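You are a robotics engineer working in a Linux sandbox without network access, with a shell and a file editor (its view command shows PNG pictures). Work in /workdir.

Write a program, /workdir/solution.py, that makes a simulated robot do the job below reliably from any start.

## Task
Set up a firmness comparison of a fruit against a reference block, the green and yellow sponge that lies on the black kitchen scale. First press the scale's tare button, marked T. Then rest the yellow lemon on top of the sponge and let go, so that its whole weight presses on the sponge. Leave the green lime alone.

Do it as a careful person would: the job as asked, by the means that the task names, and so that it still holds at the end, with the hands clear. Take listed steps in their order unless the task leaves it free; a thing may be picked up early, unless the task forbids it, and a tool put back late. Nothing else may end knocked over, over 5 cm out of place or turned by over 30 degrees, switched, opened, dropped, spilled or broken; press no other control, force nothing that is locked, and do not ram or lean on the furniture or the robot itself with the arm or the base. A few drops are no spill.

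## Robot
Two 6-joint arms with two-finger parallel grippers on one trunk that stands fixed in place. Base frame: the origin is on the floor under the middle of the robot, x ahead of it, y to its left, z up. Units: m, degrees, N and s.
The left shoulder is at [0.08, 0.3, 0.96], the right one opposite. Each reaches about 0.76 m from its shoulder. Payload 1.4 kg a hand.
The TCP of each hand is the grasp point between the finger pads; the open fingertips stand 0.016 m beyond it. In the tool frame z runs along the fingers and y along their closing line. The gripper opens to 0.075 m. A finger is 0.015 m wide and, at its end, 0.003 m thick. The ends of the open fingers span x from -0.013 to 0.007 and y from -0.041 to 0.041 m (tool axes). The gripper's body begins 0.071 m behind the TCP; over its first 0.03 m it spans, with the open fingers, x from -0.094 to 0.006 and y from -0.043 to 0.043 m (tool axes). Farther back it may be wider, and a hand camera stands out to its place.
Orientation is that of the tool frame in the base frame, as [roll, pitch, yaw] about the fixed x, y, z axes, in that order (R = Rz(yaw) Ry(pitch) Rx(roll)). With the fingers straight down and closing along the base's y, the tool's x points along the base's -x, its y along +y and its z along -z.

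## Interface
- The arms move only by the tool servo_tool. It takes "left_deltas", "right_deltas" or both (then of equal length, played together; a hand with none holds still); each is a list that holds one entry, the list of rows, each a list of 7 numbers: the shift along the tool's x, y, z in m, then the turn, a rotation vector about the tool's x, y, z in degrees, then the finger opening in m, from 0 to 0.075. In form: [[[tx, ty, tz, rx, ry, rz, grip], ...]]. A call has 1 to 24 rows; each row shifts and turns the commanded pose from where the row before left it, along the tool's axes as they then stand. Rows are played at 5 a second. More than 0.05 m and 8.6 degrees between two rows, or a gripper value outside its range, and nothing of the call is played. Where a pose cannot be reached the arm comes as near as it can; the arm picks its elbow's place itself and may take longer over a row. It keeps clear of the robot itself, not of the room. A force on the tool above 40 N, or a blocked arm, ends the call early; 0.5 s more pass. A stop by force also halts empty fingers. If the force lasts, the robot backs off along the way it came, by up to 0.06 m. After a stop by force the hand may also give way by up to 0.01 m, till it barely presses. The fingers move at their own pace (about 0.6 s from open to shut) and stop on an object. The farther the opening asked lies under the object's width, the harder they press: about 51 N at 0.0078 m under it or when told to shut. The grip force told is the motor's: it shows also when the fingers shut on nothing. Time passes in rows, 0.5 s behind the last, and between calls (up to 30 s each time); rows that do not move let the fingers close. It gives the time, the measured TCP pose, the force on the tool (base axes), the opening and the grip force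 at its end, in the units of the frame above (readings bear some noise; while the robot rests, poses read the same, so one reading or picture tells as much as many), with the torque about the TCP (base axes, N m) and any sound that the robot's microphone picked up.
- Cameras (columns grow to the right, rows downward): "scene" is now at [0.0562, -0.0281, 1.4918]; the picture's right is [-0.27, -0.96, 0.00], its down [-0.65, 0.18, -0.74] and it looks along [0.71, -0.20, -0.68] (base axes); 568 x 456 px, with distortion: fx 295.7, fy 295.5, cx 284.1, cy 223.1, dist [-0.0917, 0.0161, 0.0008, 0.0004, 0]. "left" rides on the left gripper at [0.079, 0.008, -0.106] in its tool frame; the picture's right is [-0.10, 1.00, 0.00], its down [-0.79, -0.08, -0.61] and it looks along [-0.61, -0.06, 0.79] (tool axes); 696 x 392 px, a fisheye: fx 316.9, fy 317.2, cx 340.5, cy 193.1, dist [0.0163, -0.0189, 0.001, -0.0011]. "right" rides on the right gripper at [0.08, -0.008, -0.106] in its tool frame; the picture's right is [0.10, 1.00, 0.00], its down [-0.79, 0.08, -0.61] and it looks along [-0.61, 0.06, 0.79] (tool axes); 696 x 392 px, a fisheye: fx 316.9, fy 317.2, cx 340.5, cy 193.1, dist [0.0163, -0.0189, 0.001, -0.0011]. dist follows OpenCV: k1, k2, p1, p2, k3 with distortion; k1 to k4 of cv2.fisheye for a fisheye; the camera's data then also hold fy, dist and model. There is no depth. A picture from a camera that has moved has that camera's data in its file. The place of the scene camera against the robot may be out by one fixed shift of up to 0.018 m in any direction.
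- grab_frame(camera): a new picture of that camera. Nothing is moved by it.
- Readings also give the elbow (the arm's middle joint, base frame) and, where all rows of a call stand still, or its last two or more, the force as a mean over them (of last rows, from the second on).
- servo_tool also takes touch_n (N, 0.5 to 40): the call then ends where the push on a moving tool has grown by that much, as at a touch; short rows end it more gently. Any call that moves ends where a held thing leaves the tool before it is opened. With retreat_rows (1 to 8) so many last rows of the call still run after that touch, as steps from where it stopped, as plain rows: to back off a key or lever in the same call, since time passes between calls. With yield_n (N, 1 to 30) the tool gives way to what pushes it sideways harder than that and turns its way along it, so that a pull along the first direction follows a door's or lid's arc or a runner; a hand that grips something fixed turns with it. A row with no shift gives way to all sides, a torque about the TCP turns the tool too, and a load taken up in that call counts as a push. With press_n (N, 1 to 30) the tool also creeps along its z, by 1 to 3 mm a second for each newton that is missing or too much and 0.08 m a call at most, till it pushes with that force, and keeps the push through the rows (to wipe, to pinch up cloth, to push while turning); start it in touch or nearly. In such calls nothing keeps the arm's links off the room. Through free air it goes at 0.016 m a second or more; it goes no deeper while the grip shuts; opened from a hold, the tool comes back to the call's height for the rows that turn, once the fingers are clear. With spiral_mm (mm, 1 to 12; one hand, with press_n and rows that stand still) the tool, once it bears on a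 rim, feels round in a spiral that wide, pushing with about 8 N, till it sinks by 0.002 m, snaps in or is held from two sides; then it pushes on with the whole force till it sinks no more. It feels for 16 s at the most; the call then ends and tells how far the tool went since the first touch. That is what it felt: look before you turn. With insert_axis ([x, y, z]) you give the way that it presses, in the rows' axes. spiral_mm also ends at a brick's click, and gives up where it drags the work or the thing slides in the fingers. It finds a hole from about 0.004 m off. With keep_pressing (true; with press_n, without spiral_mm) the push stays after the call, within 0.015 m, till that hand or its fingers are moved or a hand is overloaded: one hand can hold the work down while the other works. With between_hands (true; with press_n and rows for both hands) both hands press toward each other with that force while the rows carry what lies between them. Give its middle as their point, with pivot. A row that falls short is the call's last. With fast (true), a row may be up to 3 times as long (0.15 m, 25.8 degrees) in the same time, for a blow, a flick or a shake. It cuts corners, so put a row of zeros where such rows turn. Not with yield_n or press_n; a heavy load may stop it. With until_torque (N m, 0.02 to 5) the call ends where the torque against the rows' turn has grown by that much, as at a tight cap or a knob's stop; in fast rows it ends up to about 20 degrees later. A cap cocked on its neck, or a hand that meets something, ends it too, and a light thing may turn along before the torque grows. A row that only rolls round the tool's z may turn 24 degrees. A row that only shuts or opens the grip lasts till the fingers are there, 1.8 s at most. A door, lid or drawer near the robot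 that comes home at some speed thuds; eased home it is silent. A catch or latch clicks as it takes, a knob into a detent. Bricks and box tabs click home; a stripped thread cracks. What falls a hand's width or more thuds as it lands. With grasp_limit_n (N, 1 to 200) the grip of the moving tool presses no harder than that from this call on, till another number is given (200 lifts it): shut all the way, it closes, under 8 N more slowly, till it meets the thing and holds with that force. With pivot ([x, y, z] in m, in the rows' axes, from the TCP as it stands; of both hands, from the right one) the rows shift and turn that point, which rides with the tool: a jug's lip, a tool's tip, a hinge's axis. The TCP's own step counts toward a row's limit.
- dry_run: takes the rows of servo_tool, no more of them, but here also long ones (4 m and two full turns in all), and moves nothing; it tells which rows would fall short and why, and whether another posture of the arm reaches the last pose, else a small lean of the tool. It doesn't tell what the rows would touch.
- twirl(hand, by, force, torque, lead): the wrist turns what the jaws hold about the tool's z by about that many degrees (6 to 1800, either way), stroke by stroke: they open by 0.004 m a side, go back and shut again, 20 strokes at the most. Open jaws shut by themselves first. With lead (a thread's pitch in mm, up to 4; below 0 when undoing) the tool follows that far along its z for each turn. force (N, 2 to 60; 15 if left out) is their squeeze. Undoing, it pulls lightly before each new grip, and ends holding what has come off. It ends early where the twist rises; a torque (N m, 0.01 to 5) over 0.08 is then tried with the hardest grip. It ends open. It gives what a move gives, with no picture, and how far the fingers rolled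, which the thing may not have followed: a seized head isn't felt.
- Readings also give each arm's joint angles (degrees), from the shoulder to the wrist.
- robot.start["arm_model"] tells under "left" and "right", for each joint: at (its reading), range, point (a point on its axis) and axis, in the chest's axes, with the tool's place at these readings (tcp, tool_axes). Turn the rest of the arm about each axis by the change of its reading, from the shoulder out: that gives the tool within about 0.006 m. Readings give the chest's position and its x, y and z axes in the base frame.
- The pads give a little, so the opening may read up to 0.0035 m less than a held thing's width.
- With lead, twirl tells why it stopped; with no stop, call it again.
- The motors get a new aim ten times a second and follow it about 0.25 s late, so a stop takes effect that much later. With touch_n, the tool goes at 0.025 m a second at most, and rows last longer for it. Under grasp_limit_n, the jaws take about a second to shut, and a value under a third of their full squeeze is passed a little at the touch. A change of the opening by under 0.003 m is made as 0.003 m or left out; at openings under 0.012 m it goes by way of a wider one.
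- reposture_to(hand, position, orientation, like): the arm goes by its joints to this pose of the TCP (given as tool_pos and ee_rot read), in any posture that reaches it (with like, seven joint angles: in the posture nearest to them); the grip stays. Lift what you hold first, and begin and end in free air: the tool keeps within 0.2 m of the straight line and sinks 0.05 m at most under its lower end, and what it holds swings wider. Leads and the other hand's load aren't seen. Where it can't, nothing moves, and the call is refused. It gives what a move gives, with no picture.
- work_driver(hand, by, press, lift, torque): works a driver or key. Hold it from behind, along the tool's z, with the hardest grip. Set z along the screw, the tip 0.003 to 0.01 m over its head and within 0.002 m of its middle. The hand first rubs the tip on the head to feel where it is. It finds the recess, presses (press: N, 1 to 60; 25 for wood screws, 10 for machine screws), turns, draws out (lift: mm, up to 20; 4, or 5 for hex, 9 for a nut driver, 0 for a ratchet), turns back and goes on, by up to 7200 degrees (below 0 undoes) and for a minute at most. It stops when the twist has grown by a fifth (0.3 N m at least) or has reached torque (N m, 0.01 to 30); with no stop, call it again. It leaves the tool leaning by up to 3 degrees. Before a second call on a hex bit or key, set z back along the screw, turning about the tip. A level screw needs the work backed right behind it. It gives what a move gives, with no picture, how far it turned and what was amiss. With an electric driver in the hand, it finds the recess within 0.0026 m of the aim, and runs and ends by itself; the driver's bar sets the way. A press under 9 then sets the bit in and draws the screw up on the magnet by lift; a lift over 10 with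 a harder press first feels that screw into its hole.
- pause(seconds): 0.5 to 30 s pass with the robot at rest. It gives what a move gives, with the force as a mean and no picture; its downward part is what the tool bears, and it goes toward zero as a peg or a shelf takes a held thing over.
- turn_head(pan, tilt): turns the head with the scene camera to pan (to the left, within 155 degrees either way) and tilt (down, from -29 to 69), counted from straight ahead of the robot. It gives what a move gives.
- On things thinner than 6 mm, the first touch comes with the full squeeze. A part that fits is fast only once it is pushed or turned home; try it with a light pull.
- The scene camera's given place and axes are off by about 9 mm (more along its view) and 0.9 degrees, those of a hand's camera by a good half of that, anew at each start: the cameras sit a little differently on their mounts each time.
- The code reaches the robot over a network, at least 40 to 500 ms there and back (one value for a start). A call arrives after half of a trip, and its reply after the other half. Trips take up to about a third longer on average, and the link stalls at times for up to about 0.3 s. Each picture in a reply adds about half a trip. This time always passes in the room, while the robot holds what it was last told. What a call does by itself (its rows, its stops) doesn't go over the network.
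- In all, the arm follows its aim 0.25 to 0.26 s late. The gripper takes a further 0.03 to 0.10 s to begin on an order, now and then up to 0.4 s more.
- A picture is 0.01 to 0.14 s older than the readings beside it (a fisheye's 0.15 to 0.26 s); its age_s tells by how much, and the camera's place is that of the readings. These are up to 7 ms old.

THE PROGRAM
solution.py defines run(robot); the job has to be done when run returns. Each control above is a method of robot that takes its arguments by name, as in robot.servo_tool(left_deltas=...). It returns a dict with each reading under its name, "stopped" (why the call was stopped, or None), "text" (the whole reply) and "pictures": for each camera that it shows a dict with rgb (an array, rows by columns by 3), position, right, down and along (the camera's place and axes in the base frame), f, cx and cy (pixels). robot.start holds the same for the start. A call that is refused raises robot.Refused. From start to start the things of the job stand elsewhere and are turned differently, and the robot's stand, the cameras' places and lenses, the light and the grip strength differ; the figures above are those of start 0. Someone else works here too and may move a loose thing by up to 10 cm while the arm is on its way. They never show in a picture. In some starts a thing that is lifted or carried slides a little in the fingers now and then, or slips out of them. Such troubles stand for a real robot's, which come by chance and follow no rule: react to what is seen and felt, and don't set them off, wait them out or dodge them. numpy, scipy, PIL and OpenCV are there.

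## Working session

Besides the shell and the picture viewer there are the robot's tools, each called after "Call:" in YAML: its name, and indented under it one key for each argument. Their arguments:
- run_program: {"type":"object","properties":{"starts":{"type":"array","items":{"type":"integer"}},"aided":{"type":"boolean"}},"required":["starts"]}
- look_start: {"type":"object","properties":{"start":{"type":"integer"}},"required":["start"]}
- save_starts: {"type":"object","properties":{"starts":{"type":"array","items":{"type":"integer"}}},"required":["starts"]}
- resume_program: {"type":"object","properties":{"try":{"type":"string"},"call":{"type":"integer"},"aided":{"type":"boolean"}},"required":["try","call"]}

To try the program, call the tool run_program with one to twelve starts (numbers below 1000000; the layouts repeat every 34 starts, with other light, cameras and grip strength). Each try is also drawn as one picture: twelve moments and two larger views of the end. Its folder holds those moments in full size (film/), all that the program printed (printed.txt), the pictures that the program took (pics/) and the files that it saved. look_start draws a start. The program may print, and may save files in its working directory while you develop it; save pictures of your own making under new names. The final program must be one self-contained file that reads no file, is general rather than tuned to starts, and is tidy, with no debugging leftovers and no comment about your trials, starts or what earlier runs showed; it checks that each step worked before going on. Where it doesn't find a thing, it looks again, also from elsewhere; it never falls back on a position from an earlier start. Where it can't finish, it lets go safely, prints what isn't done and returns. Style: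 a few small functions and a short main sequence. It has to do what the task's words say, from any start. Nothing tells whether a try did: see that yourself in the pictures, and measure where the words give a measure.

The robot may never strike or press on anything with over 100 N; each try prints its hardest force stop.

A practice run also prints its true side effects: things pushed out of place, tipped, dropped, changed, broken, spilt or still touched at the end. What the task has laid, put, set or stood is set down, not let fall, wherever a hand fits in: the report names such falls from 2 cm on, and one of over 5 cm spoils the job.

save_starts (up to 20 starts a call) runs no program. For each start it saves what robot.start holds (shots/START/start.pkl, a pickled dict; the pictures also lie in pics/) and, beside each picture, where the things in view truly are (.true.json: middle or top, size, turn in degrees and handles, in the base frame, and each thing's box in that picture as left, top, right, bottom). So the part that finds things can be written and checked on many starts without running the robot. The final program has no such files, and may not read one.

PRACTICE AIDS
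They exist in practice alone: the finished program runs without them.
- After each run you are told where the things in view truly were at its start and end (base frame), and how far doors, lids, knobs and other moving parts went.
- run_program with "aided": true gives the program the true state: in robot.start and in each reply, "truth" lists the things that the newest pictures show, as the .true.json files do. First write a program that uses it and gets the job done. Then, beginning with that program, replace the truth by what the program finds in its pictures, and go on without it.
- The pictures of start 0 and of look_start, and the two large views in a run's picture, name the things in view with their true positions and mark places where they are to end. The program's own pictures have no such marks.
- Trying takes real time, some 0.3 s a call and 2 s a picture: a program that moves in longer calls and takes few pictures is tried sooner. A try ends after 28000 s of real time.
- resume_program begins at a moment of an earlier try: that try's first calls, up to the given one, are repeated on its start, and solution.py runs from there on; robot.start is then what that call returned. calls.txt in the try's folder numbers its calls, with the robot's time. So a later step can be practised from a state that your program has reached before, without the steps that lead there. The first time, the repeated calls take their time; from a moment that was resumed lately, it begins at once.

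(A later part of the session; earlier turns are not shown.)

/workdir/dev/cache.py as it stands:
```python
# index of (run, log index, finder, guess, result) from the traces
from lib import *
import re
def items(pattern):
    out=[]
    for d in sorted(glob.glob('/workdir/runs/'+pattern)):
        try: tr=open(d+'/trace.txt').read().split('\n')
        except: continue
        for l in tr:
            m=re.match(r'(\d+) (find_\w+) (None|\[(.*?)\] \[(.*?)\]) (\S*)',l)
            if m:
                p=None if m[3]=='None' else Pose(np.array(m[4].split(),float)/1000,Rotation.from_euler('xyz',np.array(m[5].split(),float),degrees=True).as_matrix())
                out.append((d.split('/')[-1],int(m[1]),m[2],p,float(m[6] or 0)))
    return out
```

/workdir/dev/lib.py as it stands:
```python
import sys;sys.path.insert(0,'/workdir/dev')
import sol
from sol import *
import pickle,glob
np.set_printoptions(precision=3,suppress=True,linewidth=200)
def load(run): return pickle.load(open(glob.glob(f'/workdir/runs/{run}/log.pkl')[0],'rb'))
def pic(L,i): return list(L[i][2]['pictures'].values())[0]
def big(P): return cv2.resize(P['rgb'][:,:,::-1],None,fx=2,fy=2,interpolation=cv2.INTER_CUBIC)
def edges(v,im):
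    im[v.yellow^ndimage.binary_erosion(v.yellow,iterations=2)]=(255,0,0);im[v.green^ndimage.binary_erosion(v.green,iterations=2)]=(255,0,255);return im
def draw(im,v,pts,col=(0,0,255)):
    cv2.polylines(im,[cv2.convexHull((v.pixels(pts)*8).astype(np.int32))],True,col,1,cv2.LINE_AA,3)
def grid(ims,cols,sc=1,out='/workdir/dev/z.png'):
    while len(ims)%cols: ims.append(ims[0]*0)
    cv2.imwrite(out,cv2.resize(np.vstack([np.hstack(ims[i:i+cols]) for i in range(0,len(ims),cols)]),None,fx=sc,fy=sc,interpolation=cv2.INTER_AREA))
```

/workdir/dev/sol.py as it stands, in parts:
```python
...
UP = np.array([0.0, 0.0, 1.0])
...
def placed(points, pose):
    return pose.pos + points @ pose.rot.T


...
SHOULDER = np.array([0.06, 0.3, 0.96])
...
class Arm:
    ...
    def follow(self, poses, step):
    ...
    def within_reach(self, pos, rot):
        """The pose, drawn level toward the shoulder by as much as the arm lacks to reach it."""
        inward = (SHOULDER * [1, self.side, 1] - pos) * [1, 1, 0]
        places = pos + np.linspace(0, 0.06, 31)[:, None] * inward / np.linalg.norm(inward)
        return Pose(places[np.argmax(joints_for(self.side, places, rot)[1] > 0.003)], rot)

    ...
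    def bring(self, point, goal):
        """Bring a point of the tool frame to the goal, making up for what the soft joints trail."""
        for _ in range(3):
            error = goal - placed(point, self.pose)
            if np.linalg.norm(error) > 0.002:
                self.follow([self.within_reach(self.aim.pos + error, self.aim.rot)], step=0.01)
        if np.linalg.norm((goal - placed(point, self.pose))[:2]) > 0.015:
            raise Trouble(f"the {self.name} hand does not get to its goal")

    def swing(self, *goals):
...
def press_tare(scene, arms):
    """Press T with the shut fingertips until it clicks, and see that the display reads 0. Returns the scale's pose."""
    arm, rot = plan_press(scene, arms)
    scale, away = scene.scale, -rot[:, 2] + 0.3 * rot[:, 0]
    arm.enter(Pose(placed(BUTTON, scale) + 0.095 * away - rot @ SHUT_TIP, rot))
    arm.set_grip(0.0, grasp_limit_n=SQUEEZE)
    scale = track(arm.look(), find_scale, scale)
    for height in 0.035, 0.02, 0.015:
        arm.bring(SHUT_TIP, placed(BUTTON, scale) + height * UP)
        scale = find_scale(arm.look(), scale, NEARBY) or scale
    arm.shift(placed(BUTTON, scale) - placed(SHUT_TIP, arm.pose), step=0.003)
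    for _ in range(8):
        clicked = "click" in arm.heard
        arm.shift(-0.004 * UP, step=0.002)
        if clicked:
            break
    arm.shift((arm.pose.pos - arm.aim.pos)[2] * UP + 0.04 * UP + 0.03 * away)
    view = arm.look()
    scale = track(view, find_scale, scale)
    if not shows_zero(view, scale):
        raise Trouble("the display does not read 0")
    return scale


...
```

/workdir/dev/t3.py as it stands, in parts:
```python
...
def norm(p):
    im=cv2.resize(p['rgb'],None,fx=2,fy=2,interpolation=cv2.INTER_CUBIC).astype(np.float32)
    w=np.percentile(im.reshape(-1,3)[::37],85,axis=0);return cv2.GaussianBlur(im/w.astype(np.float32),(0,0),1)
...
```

```bash
cd /workdir/dev; sed -n 1,70p ../runs/024_start8092/trace.txt | cut -c1-190
```

```text
1    left t 1.8 pos [ 288.5  300.  1037.4] lag [ 0.1  0.2 -2.6] F [1.5, -2.0, 0.0] w 0.075 0.1
2    left t 4.9 pos [ 242.5  480.7 1155.9] lag [ 0.  -1.8 -4.3] F [0.9, -0.8, -2.5] w 0.075 0.1
3    reposture 5.8 [ 0.1 -1.8 -4.3]
4    right t 7.6 pos [ 279.5 -246.1 1036.4] lag [-0.6 -0.6 -3.6] F [-1.2, -1.4, -3.5] w 0.075 0.0
5    right t 11.4 pos [ 242.2 -480.8 1155.3] lag [-0.3  1.7 -4.9] F [-1.0, 0.3, -3.1] w 0.075 0.0
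6    reposture 12.3 [-0.9  0.9 -4.6]
8 find_scale [513.2  84.6 926.8] [-0.  2. -0.] 0.92
8 shows_weight False 
8 find_sponge [613.7  83.2 958.8] [-0.  0. -0.] 0.98
8 find_lemon [481.9 -54.6 987.2] [ -0.  -0. -87.] 0.94
8 find_lemon [509.  -55.2 955.2] [ -0.  -0. -89.] 0.98
8 find_lemon [523.4 -55.5 938.5] [ -0.   0. -90.] 0.98
8 plan_press left (-5, 34) 
10    left t 23.7 pos [ 261.4  135.  1160.3] lag [ 1.9 -1.3  0.1] F [2.7, 0.2, 2.1] w 0.075 0.1
12    left t 26.3 pos [ 395.4   65.3 1152.4] lag [-2.8  1.5 -0.8] F [-2.4, 4.3, -4.8] w 0.075 0.1
14    left t 28.3 pos [ 430.3   35.9 1011.9] lag [-0.7 -1.   4.2] F [-4.9, 6.5, -4.3] w 0.075 0.2
15 lens_shift [7.4 0.2 5.6] 
16    left t 34.1 pos [ 430.3   36.5 1010.6] lag [-0.7 -0.4  2.9] F [-0.6, -0.2, 0.0] w 0.0 0.0
17 find_scale [533.6  59.6 936.1] [-1. -1.  0.] 0.98
18    left t 38.3 pos [525.8   5.5 989.8] lag [ 0.1 -2.3  2.8] F [3.2, -3.4, 1.3] w 0.0 0.0
19    left t 39.1 pos [526.3   7.  990. ] lag [-0.2 -1.6  2.9] F [-10.2, 5.6, -3.8] w 0.0 0.0
20    left t 40.1 pos [526.9   6.6 991.9] lag [ 0.  -1.3  4.9] F [-9.3, 6.8, -3.7] w 0.0 0.0
21 find_scale [542.8  66.4 933. ] [-2. -2. -1.] 0.98
22    left t 42.4 pos [535.6  11.4 964.3] lag [-0.9 -2.  -3.2] F [5.9, -5.6, 3.2] w 0.0 0.0
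23    left t 43.2 pos [539.6  12.1 984.3] lag [ 1.9 -1.8  8.6] F [5.2, -3.6, 2.1] w 0.0 0.1
24    [text] 44.3 ['heard: click']
24    left t 44.3 pos [534.5  12.5 962.3] lag [-0.  -1.6 -1.4] F [7.5, -6.3, 2.6] w 0.0 0.0
25 find_scale [535.6  66.6 931.3] [-2. -3. -1.] 0.98
26    left t 46.1 pos [528.9  14.3 960. ] lag [-0.3  0.6 -7.2] F [7.3, -3.6, 3.4] w 0.0 0.1
27    left t 47.1 pos [531.9  11.  982.3] lag [ 2.2 -0.5  9.3] F [1.4, -0.3, 2.3] w 0.0 0.1
28 STOPPED stopped in row 2 (left hand): the force on the tool passed its limit at 40 N (the readings are from after the stop); the commanded pose is now the measured one
28    [text] 48.3 ['heard: click', 'stops so far: 1, the hardest at 40 N']
28    left t 48.3 pos [529.1  13.4 954.1] lag [0. 0. 0.] F [1.1, -0.7, 0.8] w 0.0 0.1
29    [text] 53.8 ['stops so far: 1, the hardest at 40 N']
30    [text] 57.3 ['stops so far: 1, the hardest at 40 N']
30    left t 57.3 pos [ 243.9  481.8 1158.9] lag [ 1.4 -0.7 -1.3] F [0.9, -2.3, -3.4] w 0.0 0.0
31    reposture 58.1 [ 1.3 -0.5 -1.2]
31    [text] 58.1 ['stops so far: 1, the hardest at 40 N']
32    [text] 59.4 ['stops so far: 1, the hardest at 40 N']
32    left t 59.4 pos [ 243.8  482.1 1159. ] lag [ 1.3 -0.4 -1.2] F [-0.9, -0.7, -2.1] w 0.0742 0.1
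33    [text] 60.6 ['stops so far: 1, the hardest at 40 N']
34 find_scale [513.3  84.6 926.8] [-0.  2. -0.] 0.92
34 shows_weight False 
34 find_sponge [614.   82.9 958.8] [ 0.  0. -1.] 0.97
34 find_lemon [485.2 -53.7 987. ] [  0.  -0. -73.] 0.92
34 find_lemon [510.4 -54.9 955.1] [ -0.  -0. -82.] 0.97
34 find_lemon [523.8 -55.4 938.5] [  0.  -0. -87.] 0.99
34 plan_press left (-5, 34) 
35    [text] 69.1 ['stops so far: 1, the hardest at 40 N']
35    left t 69.1 pos [ 261.6  135.2 1160.7] lag [ 2.1 -1.1  0.5] F [0.5, 1.3, -1.2] w 0.0742 0.1
36    [text] 71.5 ['stops so far: 1, the hardest at 40 N']
36    left t 71.5 pos [ 397.6   64.1 1155.2] lag [-0.6  0.3  2. ] F [-1.2, 3.6, -2.6] w 0.0742 0.1
37    [text] 73.2 ['stops so far: 1, the hardest at 40 N']
37    left t 73.2 pos [ 431.9   36.6 1014.2] lag [ 0.8 -0.3  6.5] F [-1.2, 1.9, 1.7] w 0.0742 0.0
38    [text] 78.5 ['stops so far: 1, the hardest at 40 N']
38    left t 78.5 pos [ 431.3   36.4 1011.1] lag [ 0.2 -0.5  3.4] F [1.0, -0.8, 1.9] w 0.0 3.8
39 find_scale [534.1  58.7 935.7] [-1. -1.  0.] 0.98
40    [text] 82.4 ['stops so far: 1, the hardest at 40 N']
40    left t 82.4 pos [526.2   5.4 989.9] lag [ 1.1 -1.6  3.6] F [-9.6, 6.1, -5.1] w 0.0 2.7
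41    [text] 83.3 ['stops so far: 1, the hardest at 40 N']
41    left t 83.3 pos [526.    4.9 991.1] lag [ 0.2 -2.1  4.9] F [-4.7, 2.6, -2.0] w 0.0 3.7
42    [text] 84.1 ['stops so far: 1, the hardest at 40 N']
42    left t 84.1 pos [527.1   5.1 991.7] lag [ 0.5 -2.5  6.9] F [-4.9, 2.7, -3.7] w 0.0 3.5
43 find_scale [542.1  67.2 931.9] [-2. -2. -1.] 0.98
44    [text] 86.5 ['stops so far: 1, the hardest at 40 N']
44    left t 86.5 pos [534.5  13.  958.6] lag [-0.7 -2.4 -5.8] F [8.1, -5.8, 1.4] w 0.0 3.3
45    [text] 87.6 ['stops so far: 1, the hardest at 40 N']
45    left t 87.6 pos [538.7  13.2 987.2] lag [ 1.9 -2.   9.8] F [-6.5, 4.8, -2.2] w 0.0 3.1
46    [text] 88.7 ['heard: click', 'stops so far: 1, the hardest at 40 N']
46    left t 88.7 pos [534.4  12.7 961.8] lag [ 0.7 -2.3  0.3] F [10.7, -7.1, 4.2] w 0.0 3.4
```

```bash
cd /workdir/dev; cat > t49.py <<'E'
from lib import *
L=load(sys.argv[1]);a,b=int(sys.argv[2]),int(sys.argv[3]);h=sys.argv[4]
for i in range(a,b):
    n,k,r=L[i]
    if h+'_tool_pos' in r and n!='grab_frame':
        rows=np.array(k.get(h+'_deltas',[[[0]*7]])[0]);R=Rotation.from_euler('xyz',r[h+'_ee_rot'],degrees=True).as_matrix()
        print(i,'t',r['t'],len(rows),'cmd',(R@rows[:,:3].sum(0)*1000).round(),'pos',(np.array(r[h+'_tool_pos'])*1000).round(),'lean %.1f'%np.degrees(np.arcsin(-R[2,0])),'J',r[h+'_joint angles'],r.get('heard'))
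    elif n=='grab_frame':
        print(i,'grab t',r.get('t'), (np.array(r[h+'_tool_pos'])*1000).round() if h+'_tool_pos' in r else '', r.get(h+'_joint angles'))
E
python t49.py 024_start8092 14 62 left
```

```text
14 t 28.3 5 cmd [  10.   -9. -152.] pos [ 430.   36. 1012.] lean 34.4 J [39.4, 21.9, 0.0, 74.3, 54.1, 108.2, 29.5] None
15 grab t None  None
16 t 34.1 1 cmd [0. 0. 0.] pos [ 430.   36. 1011.] lean 34.2 J [39.4, 22.1, 0.0, 74.1, 54.3, 108.3, 29.6] None
17 grab t None  None
18 t 38.3 11 cmd [ 95. -29. -20.] pos [526.   6. 990.] lean 34.4 J [35.3, 51.9, 0.0, 30.3, 67.1, 106.5, 26.1] None
19 t 39.1 1 cmd [1. 1. 0.] pos [526.   7. 990.] lean 34.3 J [35.1, 52.0, 0.0, 30.2, 67.3, 106.4, 26.0] None
20 t 40.1 1 cmd [ 0. -1. -0.] pos [527.   7. 992.] lean 34.6 J [35.1, 52.3, 0.0, 29.1, 67.7, 106.4, 26.0] None
21 grab t None  None
22 t 42.4 3 cmd [  9.   6. -20.] pos [536.  11. 964.] lean 33.4 J [34.1, 52.4, 0.0, 35.1, 62.7, 105.9, 25.1] None
23 t 43.2 1 cmd [1. 1. 8.] pos [540.  12. 984.] lean 35.1 J [33.8, 53.1, 0.0, 29.7, 65.4, 105.8, 24.8] None
24 t 44.3 2 cmd [ -3.   0. -12.] pos [534.  12. 962.] lean 33.7 J [34.0, 50.5, 0.0, 39.2, 60.1, 105.8, 25.0] click
25 grab t None  None
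26 t 46.1 1 cmd [-5. -0.  4.] pos [529.  14. 960.] lean 32.9 J [34.2, 49.4, 0.0, 41.4, 60.0, 105.8, 25.0] None
27 t 47.1 1 cmd [ 0. -2.  6.] pos [532.  11. 982.] lean 35.1 J [34.3, 49.1, 0.0, 37.6, 61.5, 105.8, 25.1] None
28 t 48.3 2 cmd [ -3.   2. -17.] pos [529.  13. 954.] lean 32.9 J [34.3, 49.2, 0.0, 43.2, 58.4, 105.8, 25.0] click
29 t 53.8 24 cmd [-260.  200.  225.] pos [ 314.  251. 1162.] lean 43.4 J [11.0, -20.1, 0.0, 84.9, 71.9, 90.2, 0.0] None
30 t 57.3 14 cmd [-181.  172.   -1.] pos [ 244.  482. 1159.] lean 43.1 J [-44.9, -20.1, 0.0, 85.5, 71.6, 89.6, -0.2] None
31 t 58.1 1 cmd [0. 0. 0.] pos [ 244.  482. 1159.] lean 43.1 J [-44.9, -20.2, 0.0, 85.5, 71.6, 89.7, -0.2] None
32 t 59.4 1 cmd [0. 0. 0.] pos [ 244.  482. 1159.] lean 43.1 J [-44.9, -20.2, 0.0, 85.5, 71.6, 89.8, -0.1] None
33 t 60.6 1 cmd [0. 0. 0.] pos [ 244.  482. 1159.] lean 43.1 J [-44.9, -20.2, 0.0, 85.4, 71.6, 89.8, -0.1] None
34 grab t None  None
35 t 69.1 22 cmd [-249. -287.    2.] pos [ 262.  135. 1161.] lean 43.0 J [39.1, -19.5, 0.0, 84.7, 71.9, 89.9, 0.4] None
36 t 71.5 8 cmd [152. -25.   4.] pos [ 398.   64. 1155.] lean 49.3 J [39.2, 2.5, 0.0, 73.7, 54.7, 107.9, 29.3] None
37 t 73.2 5 cmd [  10.   -9. -152.] pos [ 432.   37. 1014.] lean 34.7 J [39.3, 21.8, 0.0, 74.0, 54.1, 108.2, 29.4] None
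38 t 78.5 1 cmd [0. 0. 0.] pos [ 431.   36. 1011.] lean 34.2 J [39.3, 22.3, 0.0, 73.8, 54.4, 108.2, 29.5] None
39 grab t None  None
40 t 82.4 11 cmd [ 94. -29. -20.] pos [526.   5. 990.] lean 34.5 J [35.3, 52.0, 0.0, 30.1, 67.2, 106.6, 26.2] None
41 t 83.3 1 cmd [ 1.  0. -0.] pos [526.   5. 991.] lean 34.6 J [35.3, 52.0, 0.0, 30.0, 67.2, 106.6, 26.2] None
42 t 84.1 1 cmd [ 1.  1. -1.] pos [527.   5. 992.] lean 34.8 J [35.3, 52.1, 0.0, 29.6, 67.2, 106.5, 26.1] None
43 grab t None  None
44 t 86.5 3 cmd [  8.   8. -20.] pos [534.  13. 959.] lean 33.2 J [34.0, 51.2, 0.0, 38.6, 60.6, 105.9, 25.0] None
45 t 87.6 2 cmd [ 1. -0. 13.] pos [539.  13. 987.] lean 35.3 J [33.8, 52.4, 0.0, 30.4, 65.2, 105.9, 24.9] None
46 t 88.7 2 cmd [ -3.  -0. -16.] pos [534.  13. 962.] lean 33.9 J [34.1, 50.0, 0.0, 40.3, 59.3, 105.9, 25.0] click
47 grab t None  None
48 t 90.6 1 cmd [-6.  0.  3.] pos [528.  14. 957.] lean 33.0 J [34.3, 48.7, 0.0, 43.3, 58.7, 106.0, 25.1] None
49 t 91.5 1 cmd [ 1. -2.  8.] pos [532.  12. 983.] lean 35.3 J [34.3, 48.4, 0.0, 38.8, 60.8, 105.9, 25.1] None
50 t 92.5 2 cmd [ -4.   1. -18.] pos [528.  13. 956.] lean 34.1 J [34.4, 46.9, 0.0, 47.5, 55.1, 106.1, 25.1] click
51 grab t None  None
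52 t 94.8 2 cmd [ 0. -3. -3.] pos [528.  13. 954.] lean 34.2 J [34.5, 46.7, 0.0, 48.1, 54.6, 106.2, 25.1] None
53 t 96.1 3 cmd [ 0.  0. -4.] pos [529.  13. 954.] lean 34.3 J [34.5, 46.5, 0.0, 48.7, 54.1, 106.2, 25.1] None
54 t 97.4 3 cmd [ 0. -0. -4.] pos [528.  13. 953.] lean 34.6 J [34.5, 45.9, 0.0, 49.9, 53.1, 106.3, 25.1] None
55 t 98.6 3 cmd [ 0. -0. -4.] pos [528.  13. 953.] lean 34.9 J [34.5, 45.4, 0.0, 51.0, 52.3, 106.3, 25.1] None
56 t 99.9 3 cmd [ 0. -0. -4.] pos [528.  13. 952.] lean 35.1 J [34.5, 45.0, 0.0, 51.8, 51.6, 106.3, 25.2] None
57 t 101.2 3 cmd [ 0. -0. -4.] pos [528.  13. 952.] lean 35.4 J [34.5, 44.5, 0.0, 52.9, 50.7, 106.4, 25.2] None
58 t 102.5 3 cmd [ 0. -0. -4.] pos [528.  14. 952.] lean 35.7 J [34.5, 44.1, 0.0, 53.8, 49.9, 106.4, 25.2] None
59 t 103.7 3 cmd [ 0. -0. -4.] pos [528.  13. 952.] lean 36.0 J [34.6, 43.9, 0.0, 54.4, 49.5, 106.8, 25.2] None
60 t 105.0 3 cmd [ 0. -0. -4.] pos [528.  14. 952.] lean 36.3 J [34.7, 43.4, 0.0, 55.3, 48.6, 106.9, 25.2] None
61 t 107.7 10 cmd [-25.   2.  93.] pos [ 504.   15. 1018.] lean 34.8 J [36.0, 44.4, 0.0, 37.4, 67.5, 107.0, 26.5] None
```

```bash
cd /workdir/dev; cat > t50.py <<'E'
from lib import *
import os
D=[]
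for run in sorted(glob.glob('/workdir/runs/02[2-9]*')):
    if not os.path.exists(run+'/log.pkl'): continue
    L=pickle.load(open(run+'/log.pkl','rb'))
    last={}
    prev=None
    for i,(n,k,r) in enumerate(L):
        if n=='grab_frame': prev='grab'; continue
        for h in 'left','right':
            if h+'_tool_pos' not in r: continue
            p=np.array(r[h+'_tool_pos'])
            if h+'_deltas' in k and len(k)==1 and h in last:
                rows=np.array(k[h+'_deltas'][0]);R=Rotation.from_euler('xyz',r[h+'_ee_rot'],degrees=True).as_matrix()
                c=R@rows[:,:3].sum(0)
                if np.abs(rows[:,3:6]).max()<1e-6 and len(rows)<=2 and np.linalg.norm(c)>0.0015 and prev=='move' and not r['stopped'] and not(abs(c[2]+0.004)<3e-4 and len(rows)==3):
                    sh=SHOULDER*[1,1 if h=='left' else -1,1]; u=(p-sh)*[1,1,0];u/=np.linalg.norm(u);t=np.cross(UP,u)
                    B=np.array([u,t,UP])
                    D.append([r[h+'_joint angles'][3],*(B@c*1000),*(B@(p-last[h])*1000)])
            last[h]=p
        prev='move'
D=np.array(D);np.save('bring.npy',D)
for lo,hi in (0,40),(40,50),(50,60),(60,75),(75,100),(100,180):
    S=D[(D[:,0]>=lo)&(D[:,0]<hi)]
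    if len(S)<5: continue
    A=np.linalg.lstsq(S[:,1:4],S[:,4:7],rcond=None)[0].T
    print(lo,hi,len(S),'cmd rms',S[:,1:4].std(0),'resid',(S[:,4:7]-S[:,1:4]@A.T).std(0));print(A)
E
python t50.py
```

```text
0 40 22 cmd rms [1.481 1.535 7.106] resid [1.267 0.533 3.759]
[[ 1.239  0.015  0.07 ]
 [ 0.243  1.089  0.03 ]
 [ 2.66  -1.037  1.988]]
40 50 43 cmd rms [1.642 1.284 5.301] resid [0.842 0.562 3.37 ]
[[ 1.219 -0.052 -0.005]
 [-0.002  0.799  0.031]
 [ 1.792  0.217  1.231]]
50 60 194 cmd rms [2.203 1.197 4.53 ] resid [1.127 0.542 2.728]
[[ 1.121  0.145  0.015]
 [-0.003  0.89   0.003]
 [ 0.787 -0.175  1.157]]
60 75 323 cmd rms [2.408 1.175 4.566] resid [1.315 0.621 2.655]
[[ 1.102  0.132  0.013]
 [ 0.002  0.872 -0.002]
 [ 0.808 -0.051  0.926]]
75 100 50 cmd rms [2.926 1.119 3.59 ] resid [1.307 0.607 2.319]
[[ 1.019  0.178  0.08 ]
 [ 0.03   0.939 -0.036]
 [ 0.231  0.522  0.947]]
100 180 42 cmd rms [3.537 0.861 3.766] resid [1.329 0.367 1.532]
[[ 1.02   0.409  0.176]
 [ 0.062  0.997 -0.066]
 [ 0.003  0.36   1.207]]
```

```bash
cd /workdir/dev; cp sol.py sol_v4.py; python - <<'E'
s=open('sol.py').read()
old='''        """Bring a point of the tool frame to the goal, making up for what the soft joints trail."""
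        for _ in range(3):
            error = goal - placed(point, self.pose)
            if np.linalg.norm(error) > 0.002:
                self.follow([self.within_reach(self.aim.pos + error, self.aim.rot)], step=0.01)
'''
new='''        """Bring a point of the tool frame to the goal, making up for what the soft joints trail.

        The height is corrected by halves, because friction makes a stretched arm overshoot it."""
        for share in 1, 0.5, 0.5:
            error = (goal - placed(point, self.pose)) * [1, 1, share]
            if np.linalg.norm(error) > 0.0018:
                self.follow([self.within_reach(self.aim.pos + error, self.aim.rot)], step=0.006)
'''
assert old in s
s=s.replace(old,new)
old="for height in 0.035, 0.02, 0.015:"
assert old in s
s=s.replace(old,"for height in 0.035, 0.022, 0.018:")
open('sol.py','w').write(s)
E
cd ..; cat dev/sol.py dev/log_wrap.py > solution.py; cat dev/t47.py; cat dev/t36.py
```

```text
# the tip against the button, by the last picture before the press, at that picture and at the click
from cache import *
def pose(r,h): return Pose(np.array(r[h+'_tool_pos']),Rotation.from_euler('xyz',r[h+'_ee_rot'],degrees=True).as_matrix())
for f in sorted(glob.glob('/workdir/runs/'+sys.argv[1]+'/trace.txt')):
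    run=f.split('/')[-2];L=load(run);T=open(f).read()
    h=re.search(r'plan_press (\w+)',T)[1];m=re.search(r'lens_shift \[(.*)\]',T);ls=np.array(m[1].split(),float)/1000
    if run=='023_start55': ls=np.array([2.4,.8,-3.9])/1000
    z=int(re.search(r'(\d+) shows_zero',T)[1])
    J=[i for i in items(run) if i[2]=='find_scale' and i[1]<z and L[i[1]][1].get('camera')==h and i[3]]
    i=J[-1][1];tool=pose(L[i-1][2],h)
    s=find_scale(View(pic(L,i),tool.rot@ls),J[-1][3],NEARBY)
    rel=lambda p:(((placed(SHUT_TIP,p)-s.pos)@s.rot-BUTTON)*1000).round().astype(int)
    cl=[j for j in range(z) if 'click' in str(L[j][2].get('heard'))]
    print(run,h,'lean %.0f'%np.degrees(np.arcsin(-tool.rot[2,0])),'at look',rel(tool),'clicks',[(j-i,rel(pose(L[j][2],h)).tolist()) for j in cl],'tilt',Rotation.from_matrix(s.rot).as_euler('xyz',degrees=True).round(),'ls',(ls*1000).round())
# the display in the last head picture of each run
from lib import *
ims=[]
for d in sorted({d for p in sys.argv[1:] for d in glob.glob('/workdir/runs/'+p)}):
    run=d.split('/')[-1];L=load(run)
    i=[i for i,(n,k,r) in enumerate(L) if k.get('camera')=='scene'][-1]
    P=pic(L,i);v=View(P,np.zeros(3));im=big(P)
    s=lying(v,find_scale,SCALE_TOP)
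    c=v.pixels(placed(np.array([[.07,0,0]]),s))[0].astype(int);sl=np.s_[c[1]-100:c[1]+80,c[0]-90:c[0]+90]
    ims.append(cv2.putText(cv2.resize(im[sl],(360,360),interpolation=cv2.INTER_CUBIC),run+' '+str(i),(5,20),0,0.6,(0,0,255),2))
grid(ims,5,1)
```

Call:
run_program:
  starts: [8092,25,55,39,6,68]

```text
start 8092: the program ran to its end; ended at 136 s after 73 calls; force stops 0; side effects: none; picture: runs/025_start8092/film.png
truly, at the start (base frame, m): kitchen scale tare button middle [0.531, 0.019, 0.929], slid to -0.0 (shut 0.0, open 0.002); lemon middle [0.546, -0.067, 0.938]; sponge middle [0.635, 0.074, 0.944]; lime middle [0.507, 0.234, 0.933]; measuring jug middle [0.51, -0.315, 0.982], turned -90.0 degrees; top sink run drawer middle [0.624, 0.105, 0.787], slid to 0.0 (shut 0.0, open 0.475); kitchen scale middle [0.617, 0.074, 0.919], turned -90.0 degrees; kettle switch middle [0.649, -0.503, 0.948], turned to 0.0 degrees (shut 0.0, open 14.0); right sink run cupboard door middle [0.426, -0.445, 0.515], turned to 0.0 degrees (shut 0.0, open 94.0); second sink run drawer middle [0.624, 0.105, 0.641], slid to 0.0 (shut 0.0, open 0.475)
truly, at the end (base frame, m): kitchen scale tare button middle [0.531, 0.019, 0.929], slid to -0.0 (shut 0.0, open 0.002); lemon middle [0.636, 0.068, 0.986]; sponge middle [0.635, 0.074, 0.944]; measuring jug middle [0.51, -0.315, 0.982], turned -90.0 degrees; lime middle [0.507, 0.234, 0.933]
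truly, parts that move: kitchen scale tare button slides from 0 (shut) to 2 (open) mm: -0 at the start, -0 to 1.8 on the way, -0 at the end; top sink run drawer slides from 0 (shut) to 475 (open) mm: 0 at the start, 0 to 0 on the way, 0 at the end; kettle switch turns from 0 (shut) to 14 (open) degrees: 0 at the start, 0 to 0 on the way, 0 at the end; right sink run cupboard door turns from 0 (shut) to 94 (open) degrees: 0 at the start, 0 to 0 on the way, 0 at the end; second sink run drawer slides from 0 (shut) to 475 (open) mm: 0 at the start, 0 to 0 on the way, 0 at the end; kettle lid turns from 0 (shut) to 82 (open) degrees: -0 at the start, -0 to -0 on the way, -0 at the end
Done: the scale is tared, the lemon rests on the sponge and the display shows its weight.

start 25: the program ran to its end; ended at 464 s after 226 calls; force stops 0; side effects: none; picture: runs/025_start25/film.png
truly, at the start (base frame, m): kitchen scale tare button middle [0.468, -0.04, 0.929], slid to -0.0 (shut 0.0, open 0.002); lemon middle [0.535, -0.134, 0.938]; sponge middle [0.572, 0.015, 0.944]; lime middle [0.444, 0.175, 0.933]; measuring jug middle [0.51, -0.465, 0.982], turned -90.0 degrees; kitchen scale middle [0.554, 0.015, 0.919], turned -90.0 degrees; top sink run drawer middle [0.624, -0.045, 0.787], slid to 0.0 (shut 0.0, open 0.475)
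truly, at the end (base frame, m): kitchen scale tare button middle [0.468, -0.04, 0.929], slid to -0.0 (shut 0.0, open 0.002); lemon middle [0.575, 0.011, 0.987]; sponge middle [0.573, 0.01, 0.944]; measuring jug middle [0.51, -0.465, 0.982], turned -90.0 degrees; lime middle [0.444, 0.175, 0.933]
truly, parts that move: kitchen scale tare button slides from 0 (shut) to 2 (open) mm: -0 at the start, -0 to 1.6 on the way, -0 at the end; top sink run drawer slides from 0 (shut) to 475 (open) mm: 0 at the start, 0 to 0 on the way, 0 at the end; second sink run drawer slides from 0 (shut) to 475 (open) mm: 0 at the start, 0 to 0 on the way, 0 at the end
Done: the scale is tared, the lemon rests on the sponge and the display shows its weight.

start 55: the program ran to its end; ended at 401 s after 228 calls; force stops 0; side effects: none; picture: runs/025_start55/film.png
truly, at the start (base frame, m): kitchen scale tare button middle [0.444, 0.06, 0.929], slid to -0.0 (shut 0.0, open 0.002); lemon middle [0.508, -0.141, 0.938]; sponge middle [0.548, 0.115, 0.944]; lime middle [0.426, 0.275, 0.933]; measuring jug middle [0.51, -0.365, 0.982], turned -90.0 degrees; kitchen scale middle [0.53, 0.115, 0.919], turned -90.0 degrees; top sink run drawer middle [0.624, 0.055, 0.787], slid to 0.0 (shut 0.0, open 0.475); kettle switch middle [0.649, -0.553, 0.948], turned to 0.0 degrees (shut 0.0, open 14.0); right sink run cupboard door middle [0.426, -0.495, 0.515], turned to 0.0 degrees (shut 0.0, open 94.0)
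truly, at the end (base frame, m): kitchen scale tare button middle [0.444, 0.06, 0.929], slid to -0.0 (shut 0.0, open 0.002); lemon middle [0.543, 0.108, 0.987]; sponge middle [0.547, 0.115, 0.944]; lime middle [0.426, 0.275, 0.933]; measuring jug middle [0.51, -0.365, 0.982], turned -90.0 degrees
truly, parts that move: kitchen scale tare button slides from 0 (shut) to 2 (open) mm: -0 at the start, -0 to 1.5 on the way, -0 at the end; top sink run drawer slides from 0 (shut) to 475 (open) mm: 0 at the start, 0 to 0 on the way, 0 at the end; kettle switch turns from 0 (shut) to 14 (open) degrees: 0 at the start, 0 to 0 on the way, 0 at the end; right sink run cupboard door turns from 0 (shut) to 94 (open) degrees: 0 at the start, 0 to 0 on the way, 0 at the end; second sink run drawer slides from 0 (shut) to 475 (open) mm: 0 at the start, 0 to 0 on the way, 0 at the end; kettle lid turns from 0 (shut) to 82 (open) degrees: -0 at the start, -0 to -0 on the way, -0 at the end
Done: the scale is tared, the lemon rests on the sponge and the display shows its weight.

start 39: the program ran to its end; ended at 222 s after 129 calls; force stops 0; side effects: lemon on the floor; picture: runs/025_start39/film.png
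truly, at the start (base frame, m): kitchen scale tare button middle [0.531, 0.058, 0.929], slid to -0.0 (shut 0.0, open 0.002); lemon middle [0.607, -0.04, 0.938]; sponge middle [0.635, 0.113, 0.944]; lime middle [0.507, 0.273, 0.933]; measuring jug middle [0.51, -0.265, 0.982], turned -90.0 degrees; top sink run drawer middle [0.624, 0.155, 0.787], slid to 0.0 (shut 0.0, open 0.475); kitchen scale middle [0.617, 0.113, 0.919], turned -90.0 degrees; kettle switch middle [0.649, -0.453, 0.948], turned to 0.0 degrees (shut 0.0, open 14.0); right sink run cupboard door middle [0.426, -0.395, 0.515], turned to 0.0 degrees (shut 0.0, open 94.0); kettle base middle [0.721, -0.368, 0.921], turned -70.0 degrees; second sink run drawer middle [0.624, 0.155, 0.641], slid to 0.0 (shut 0.0, open 0.475); kettle middle [0.732, -0.398, 1.024], turned -70.0 degrees
truly, at the end (base frame, m): kitchen scale tare button middle [0.531, 0.058, 0.929], slid to -0.0 (shut 0.0, open 0.002); sponge middle [0.636, 0.113, 0.944]; measuring jug middle [0.51, -0.265, 0.982], turned -90.0 degrees; lime middle [0.507, 0.273, 0.933]; kettle switch middle [0.649, -0.453, 0.948], turned to 0.0 degrees (shut 0.0, open 14.0)
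truly, parts that move: kitchen scale tare button slides from 0 (shut) to 2 (open) mm: -0 at the start, -0 to 1.4 on the way, -0 at the end; top sink run drawer slides from 0 (shut) to 475 (open) mm: 0 at the start, 0 to 0 on the way, 0 at the end; kettle switch turns from 0 (shut) to 14 (open) degrees: 0 at the start, 0 to 0 on the way, 0 at the end; right sink run cupboard door turns from 0 (shut) to 94 (open) degrees: 0 at the start, 0 to 0 on the way, 0 at the end; second sink run drawer slides from 0 (shut) to 475 (open) mm: 0 at the start, 0 to 0 on the way, 0 at the end; kettle lid turns from 0 (shut) to 82 (open) degrees: -0 at the start, -0 to -0 on the way, -0 at the end
Looking afresh: the scale, the sponge or the lemon is nowhere to be seen.
Looking afresh: the scale, the sponge or the lemon is nowhere to be seen.
Looking afresh: the scale, the sponge or the lemon is nowhere to be seen.
Not done: the scale is tared, but the lemon was not seen resting on the sponge.

start 6: the program ran to its end; ended at 391 s after 225 calls; force stops 0; side effects: none; picture: runs/025_start6/film.png
truly, at the start (base frame, m): kitchen scale tare button middle [0.531, 0.045, 0.929], slid to -0.0 (shut 0.0, open 0.002); lemon middle [0.535, -0.157, 0.938]; sponge middle [0.635, 0.1, 0.944]; lime middle [0.507, 0.26, 0.933]; measuring jug middle [0.51, -0.315, 0.982], turned -90.0 degrees; kitchen scale middle [0.617, 0.1, 0.919], turned -90.0 degrees; top sink run drawer middle [0.624, 0.105, 0.787], slid to 0.0 (shut 0.0, open 0.475); right sink run cupboard door middle [0.426, -0.445, 0.515], turned to 0.0 degrees (shut 0.0, open 94.0); kettle switch middle [0.649, -0.503, 0.948], turned to 0.0 degrees (shut 0.0, open 14.0); second sink run drawer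 middle [0.624, 0.105, 0.641], slid to 0.0 (shut 0.0, open 0.475)
truly, at the end (base frame, m): kitchen scale tare button middle [0.531, 0.045, 0.929], slid to -0.0 (shut 0.0, open 0.002); lemon middle [0.632, 0.1, 0.987]; sponge middle [0.632, 0.101, 0.944]; measuring jug middle [0.51, -0.315, 0.982], turned -90.0 degrees; lime middle [0.507, 0.26, 0.933]
truly, parts that move: kitchen scale tare button slides from 0 (shut) to 2 (open) mm: -0 at the start, -0 to 2 on the way, -0 at the end; top sink run drawer slides from 0 (shut) to 475 (open) mm: 0 at the start, 0 to 0 on the way, 0 at the end; right sink run cupboard door turns from 0 (shut) to 94 (open) degrees: 0 at the start, 0 to 0 on the way, 0 at the end; kettle switch turns from 0 (shut) to 14 (open) degrees: 0 at the start, 0 to 0 on the way, 0 at the end; second sink run drawer slides from 0 (shut) to 475 (open) mm: 0 at the start, 0 to 0 on the way, 0 at the end; kettle lid turns from 0 (shut) to 82 (open) degrees: -0 at the start, -0 to -0 on the way, -0 at the end
Done: the scale is tared, the lemon rests on the sponge and the display shows its weight.

start 68: the program ran to its end; ended at 128 s after 78 calls; force stops 0; side effects: none; picture: runs/025_start68/film.png
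truly, at the start (base frame, m): kitchen scale tare button middle [0.531, 0.019, 0.929], slid to -0.0 (shut 0.0, open 0.002); lemon middle [0.546, -0.067, 0.938]; sponge middle [0.635, 0.074, 0.944]; lime middle [0.507, 0.234, 0.933]; measuring jug middle [0.51, -0.315, 0.982], turned -90.0 degrees; top sink run drawer middle [0.624, 0.105, 0.787], slid to 0.0 (shut 0.0, open 0.475); kitchen scale middle [0.617, 0.074, 0.919], turned -90.0 degrees; kettle switch middle [0.649, -0.503, 0.948], turned to 0.0 degrees (shut 0.0, open 14.0); right sink run cupboard door middle [0.426, -0.445, 0.515], turned to 0.0 degrees (shut 0.0, open 94.0); second sink run drawer middle [0.624, 0.105, 0.641], slid to 0.0 (shut 0.0, open 0.475)
truly, at the end (base frame, m): kitchen scale tare button middle [0.531, 0.019, 0.929], slid to -0.0 (shut 0.0, open 0.002); lemon middle [0.64, 0.071, 0.987]; sponge middle [0.635, 0.074, 0.944]; measuring jug middle [0.51, -0.315, 0.982], turned -90.0 degrees; lime middle [0.507, 0.234, 0.933]
truly, parts that move: kitchen scale tare button slides from 0 (shut) to 2 (open) mm: -0 at the start, -0 to 2 on the way, -0 at the end; top sink run drawer slides from 0 (shut) to 475 (open) mm: 0 at the start, 0 to 0 on the way, 0 at the end; kettle switch turns from 0 (shut) to 14 (open) degrees: 0 at the start, 0 to 0 on the way, 0 at the end; right sink run cupboard door turns from 0 (shut) to 94 (open) degrees: 0 at the start, 0 to 0 on the way, 0 at the end; second sink run drawer slides from 0 (shut) to 475 (open) mm: 0 at the start, 0 to 0 on the way, 0 at the end; kettle lid turns from 0 (shut) to 82 (open) degrees: -0 at the start, -0 to -0 on the way, -0 at the end
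Done: the scale is tared, the lemon rests on the sponge and the display shows its weight.
```

```bash
cd /workdir/dev; grep -v "^[0-9]* *\[text\].*stops so far" ../runs/025_start39/trace.txt | cut -c1-170 | sed -n 1,150p
```

```text
1    left t 1.8 pos [ 286.6  302.3 1036.5] lag [ 0.4 -0.1 -3.5] F [-0.4, 0.4, -2.8] w 0.075 0.0
2    left t 4.7 pos [ 241.8  480.8 1154. ] lag [-0.7 -1.7 -6.2] F [-0.1, -1.1, -4.3] w 0.075 0.1
3    reposture 5.5 [-0.8 -0.9 -3.3]
4    right t 7.2 pos [ 287.9 -298.7 1036.9] lag [-0.6 -0.7 -3.1] F [-2.0, 0.7, -3.5] w 0.075 0.1
5    right t 10.2 pos [ 241.6 -481.  1154.4] lag [-0.9  1.5 -5.8] F [1.8, 1.4, -3.9] w 0.075 0.1
6    reposture 10.9 [-0.7  1.2 -2.6]
8 find_scale [544.6 123.4 928.1] [-0. -0.  1.] 0.96
8 shows_weight False 
8 find_sponge [650.3 124.8 959.8] [ 0. -1.  0.] 0.81
8 find_lemon [575.3 -29.9 987.9] [  0.   0. -63.] 0.82
8 find_lemon [607.6 -30.7 956.7] [ -0.  -0. -76.] 0.98
8 find_lemon [626.3 -31.4 939. ] [ -0.  -0. -78.] 0.91
8 plan_press left (-5, 34) 
10    left t 20.4 pos [ 278.5  160.5 1161. ] lag [ 0.4 -1.6  0.8] F [1.6, -0.6, 1.5] w 0.075 0.1
12    left t 22.3 pos [ 422.    97.9 1154.4] lag [-4.6 -1.  -2.5] F [-4.0, 2.6, -5.7] w 0.075 0.1
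14    left t 24.1 pos [ 460.9   74.2 1015.1] lag [-2.4 -1.5  5.9] F [-7.3, 5.1, -4.6] w 0.075 0.0
15 lens_shift [-11.   -7.5  10.9] 
16    left t 29.6 pos [ 460.9   74.9 1011. ] lag [-2.4 -0.8  1.8] F [-1.3, 0.6, 0.3] w 0.0 0.0
17 find_scale [536.2 111.7 927.2] [-0. -1. -1.] 0.99
18    left t 33.6 pos [531.2  56.2 981.1] lag [-0.7 -1.9  2.6] F [-7.4, 3.7, -3.0] w 0.0 0.1
19    left t 34.4 pos [530.1  56.6 979.7] lag [ 0.1 -2.7  1.6] F [7.2, -5.2, 3.7] w 0.0 0.1
20 find_scale [536.1 113.6 927.3] [-0.  0. -1.] 0.97
21    left t 36.3 pos [528.4  60.4 957.5] lag [-1.2 -1.4 -8.3] F [6.4, -5.1, 2.5] w 0.0 0.1
22    left t 37.1 pos [531.   59.5 966.4] lag [-0.2 -1.  -4.4] F [-4.2, 2.0, -2.4] w 0.0 0.0
23 find_scale [537.2 112.9 930.1] [-0. -1. -1.] 0.97
24 find_scale [536.  113.4 928.6] [-0. -0. -1.] 0.98
25    left t 40.8 pos [529.7  59.5 949.4] lag [-0.1 -0.4 -1.6] F [5.6, -2.7, 3.2] w 0.0 0.0
26    [text] 41.9 ['heard: click']
26    left t 41.9 pos [529.4  59.2 948.3] lag [-0.4 -0.7  1.3] F [4.6, -2.7, 3.2] w 0.0 0.1
27    left t 43.0 pos [529.7  59.6 947.8] lag [-0.1 -0.3  4.8] F [3.8, -2.2, 3.4] w 0.0 0.1
28    left t 45.0 pos [507.6  61.6 997.6] lag [  1.9  -0.4 -10. ] F [-2.6, 2.3, -3.4] w 0.0 0.0
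29 find_scale [534.3 110.8 930.6] [-0. -1. -1.] 0.98
29 shows_zero True 
31    left t 53.6 pos [ 243.   482.6 1159.7] lag [ 0.5  0.1 -0.5] F [0.1, -2.4, -0.2] w 0.0 0.1
32    reposture 54.3 [ 0.4  0.  -0.5]
33    left t 55.5 pos [ 242.8  482.5 1159.7] lag [ 0.3  0.  -0.5] F [0.5, -0.2, -1.0] w 0.0745 0.0
35 find_scale [544.5 123.4 928.1] [-0. -0.  1.] 0.96
35 shows_weight False 
35 find_sponge [650.4 124.9 959.8] [ 0. -1.  0.] 0.80
35 find_lemon [575.4 -29.9 987.9] [  0.   0. -64.] 0.82
35 find_lemon [607.6 -30.6 956.7] [  0.  -0. -75.] 0.99
35 find_lemon [626.3 -31.4 939. ] [ -0.  -0. -78.] 0.92
37 find_scale [538.4 115.9 928.1] [-0. -0.  1.] 0.96
37 shows_weight False 
37 find_sponge [644.5 117.8 959.7] [ 0. -1.  1.] 0.81
37 find_lemon [569.2 -37.4 987.9] [  0.   0. -64.] 0.83
37 find_lemon [601.4 -38.2 956.7] [ -0.  -0. -76.] 0.98
37 find_lemon [620.1 -38.9 939. ] [ -0.  -0. -79.] 0.91
37 plan_move left (-30, 54) None (0, 54) 
38    left t 69.1 pos [ 280.7  165.1 1161.2] lag [1.  0.4 1. ] F [0.5, 0.6, -0.6] w 0.0745 0.0
39    left t 72.5 pos [ 516.3   24.1 1181.5] lag [-2.6  3.1 -0.7] F [3.1, -1.1, 2.6] w 0.0745 0.0
40    left t 74.0 pos [556.7  -1.6 992.7] lag [-0.4  0.8  0.7] F [-6.2, 2.5, -1.9] w 0.0745 0.0
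41 find_lemon [611.2 -41.9 941.3] [ -0.   0. -79.] 0.81
42    left t 76.1 pos [571.5 -16.  973.9] lag [-1.5  4.5  1. ] F [-6.6, 4.7, -2.1] w 0.0745 0.0
43    left t 76.8 pos [572.6 -20.  974. ] lag [-1.6  4.1  1.2] F [-7.8, 6.1, -2.6] w 0.0745 0.0
44 find_lemon [611.1 -45.  942.5] [  0.  -0. -80.] 0.75
45    left t 78.9 pos [595.2 -36.8 961.3] lag [0.  2.2 5.3] F [-5.0, 2.6, -0.3] w 0.0745 0.0
46    left t 79.7 pos [594.4 -36.1 958.4] lag [0.9 1.  4.4] F [3.0, -0.8, 1.6] w 0.0745 0.0
47 find_lemon [614.9 -45.2 940.9] [  0.  -1. -95.] 0.65
48    left t 81.9 pos [613.5 -45.1 940. ] lag [-0.5  1.1  3.5] F [-10.7, 6.4, -3.1] w 0.0745 0.1
49 find_lemon [613.3 -42.9 940.3] [   1.   -1. -100.] 0.68
49 in_hand [ 0.5  1.8 -1.2] [ 128.  -15. -102.] 
50    left t 83.9 pos [613.5 -44.9 940.6] lag [-0.5  1.3  4.1] F [-4.0, 4.3, -1.0] w 0.0698 10.3
50 in_hand [ 0.9  1.6 -0.7] [ 129.  -15. -102.] 
52    left t 91.2 pos [ 580.  117. 1019.] lag [ -2.6  -0.8 -15.9] F [10.4, -5.1, 2.3] w 0.0695 9.7
53 find_lemon [ 576.2  123.4 1020.6] [-1.  1. 64.] 0.67
53 in_hand [ 1.3  6.4 -4. ] [-132.  -21.  105.] 
53 find_sponge [638.5 114.2 963.7] [ 0. -1. -1.] 0.84
54    left t 93.2 pos [ 605.1  107.4 1024.4] lag [-5.  -1.1 -7.2] F [-6.5, 3.3, -3.7] w 0.0695 9.5
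55    left t 93.9 pos [ 606.3  107.9 1020.2] lag [-6.3 -0.9 -7.1] F [-10.1, 4.4, -4.3] w 0.0695 10.1
56    left t 94.6 pos [ 607.2  108.9 1018.3] lag [-6.7  0.3 -6.8] F [-4.3, 2.1, -1.8] w 0.0695 9.6
57 find_lemon [ 604.   109.8 1019.8] [ -2.   1. -65.] 0.70
57 in_hand [ 0.8  0.9 -3.5] [ 128.  -21. -106.] 
57 find_sponge [638.9 114.1 961.6] [ 0. -2. -1.] 0.82
58    left t 97.0 pos [ 643.   113.4 1001.4] lag [-4.8  0.6 -6.1] F [-8.3, 3.7, -3.5] w 0.0695 9.5
59    left t 97.7 pos [ 642.8  113.  1001.7] lag [-3.2  0.5 -5.5] F [-1.9, 0.5, -1.4] w 0.0695 10.2
61    left t 102.2 pos [645.5 112.4 985.5] lag [-0.3  0.4 -0.1] F [-1.6, 0.6, -1.3] w 0.0725 0.1
62    [text] 104.8 ['heard: click']
62    left t 104.8 pos [ 577.4  111.4 1036.4] lag [ 4.4 -0.6 -2.1] F [3.2, -0.5, -0.2] w 0.0725 0.0
63    [text] 110.1 ['heard: thud, thud, thud']
64    left t 112.7 pos [ 242.6  481.4 1162.8] lag [ 0.1 -1.1  2.6] F [-0.4, -1.4, -3.0] w 0.0725 0.1
65    reposture 113.4 [-0.1 -0.5  1.3]
67 find_scale [538.4 115.9 928.1] [-0. -0.  1.] 0.96
67 shows_weight False 
67 find_sponge [645.2 116.7 959.8] [ 0. -1.  1.] 0.81
67 find_lemon None 
67 find_lemon None 
67 find_lemon None 
69 find_lemon None 
69 find_lemon None 
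69 find_lemon None 
71 find_lemon None 
71 find_lemon None 
71 find_lemon None 
72    left t 125.1 pos [ 286.8  175.3 1160.8] lag [1.8 1.7 0.6] F [-1.0, 2.6, -5.3] w 0.0725 0.0
73    left t 126.2 pos [ 283.9  176.3 1162. ] lag [ 1.9 -0.7 -0.2] F [-0.1, 0.5, -3.2] w 0.0725 0.2
74    left t 127.8 pos [ 329.3  151.  1074.4] lag [-0.7  1.   4.4] F [-1.1, 0.0, -0.1] w 0.0725 0.2
77    left t 134.5 pos [ 243.3  482.  1160.7] lag [ 0.8 -0.5  0.5] F [-0.8, -2.5, -5.3] w 0.0725 0.0
78    reposture 135.2 [0.4 0.  0.6]
78 find_lemon None 
78 find_lemon None 
78 find_lemon None 
80    right t 139.8 pos [ 286.4 -173.3 1161.1] lag [1.4 0.3 0.9] F [0.6, -0.9, 0.1] w 0.075 0.1
82    right t 141.1 pos [ 283.3 -176.7 1162. ] lag [ 1.3  0.3 -0.2] F [-1.6, -0.6, -6.5] w 0.075 0.0
84    right t 142.8 pos [ 329.9 -148.6 1071.3] lag [-0.1  1.4  1.3] F [-2.9, -2.0, -2.8] w 0.075 0.1
85 lens_shift [ 3.9  1.  -0.2] 
88    right t 149.7 pos [ 246.5 -483.3 1161.8] lag [ 4.  -0.8  1.6] F [0.2, 0.5, 0.8] w 0.075 0.2
89    reposture 150.4 [ 1.6 -0.5  0.7]
89 find_lemon None 
89 find_lemon None 
89 find_lemon None 
91 find_scale [538.  116.1 928.1] [-0. -0.  1.] 0.95
91 shows_weight False 
91 find_sponge [645.3 116.7 959.8] [ 0. -1.  1.] 0.80
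91 find_lemon None 
91 find_lemon None 
91 find_lemon None 
93 find_lemon None 
93 find_lemon None 
93 find_lemon None 
95 find_lemon None 
95 find_lemon None 
95 find_lemon None 
96    left t 161.6 pos [ 285.2  173.1 1160.1] lag [ 0.2 -0.5 -0.1] F [0.9, 1.5, -1.8] w 0.0725 0.1
97    left t 162.7 pos [ 281.8  176.  1161.9] lag [-0.2 -1.  -0.3] F [-2.2, 1.9, -7.0] w 0.0725 0.0
98    left t 164.3 pos [ 329.9  149.8 1073.1] lag [-0.1 -0.2  3.1] F [-3.4, 2.7, -3.7] w 0.0725 0.1
101    left t 170.9 pos [ 243.9  481.9 1159.9] lag [ 1.4 -0.6 -0.3] F [2.2, -0.3, 0.1] w 0.0725 0.1
102    reposture 171.7 [ 0.8  0.1 -0. ]
102 find_lemon None 
102 find_lemon None 
102 find_lemon None 
103    right t 176.1 pos [ 287.3 -174.4 1160.6] lag [ 2.3 -0.8  0.4] F [-0.6, -1.2, -4.0] w 0.075 0.2
104    right t 177.2 pos [ 282.3 -177.1 1161.5] lag [ 0.3 -0.1 -0.7] F [-1.2, -2.0, -4.7] w 0.075 0.1
105    right t 178.8 pos [ 330.4 -149.8 1071.3] lag [0.4 0.2 1.3] F [-5.1, -4.2, -5.7] w 0.075 0.0
108    right t 185.4 pos [ 244.  -482.7 1160.5] lag [ 1.5 -0.2  0.3] F [1.6, -0.6, 2.8] w 0.075 0.0
109    reposture 186.2 [ 1.5 -0.1  0.2]
109 find_lemon None 
109 find_lemon None 
109 find_lemon None 
111 find_scale [538.  115.8 928.1] [-0. -0.  1.] 0.94
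111 shows_weight False 
111 find_sponge [645.4 116.5 959.8] [ 0. -1. -0.] 0.81
111 find_lemon None 
111 find_lemon None 
111 find_lemon None 
113 find_lemon None 
113 find_lemon None 
113 find_lemon None 
115 find_lemon None 
115 find_lemon None 
```

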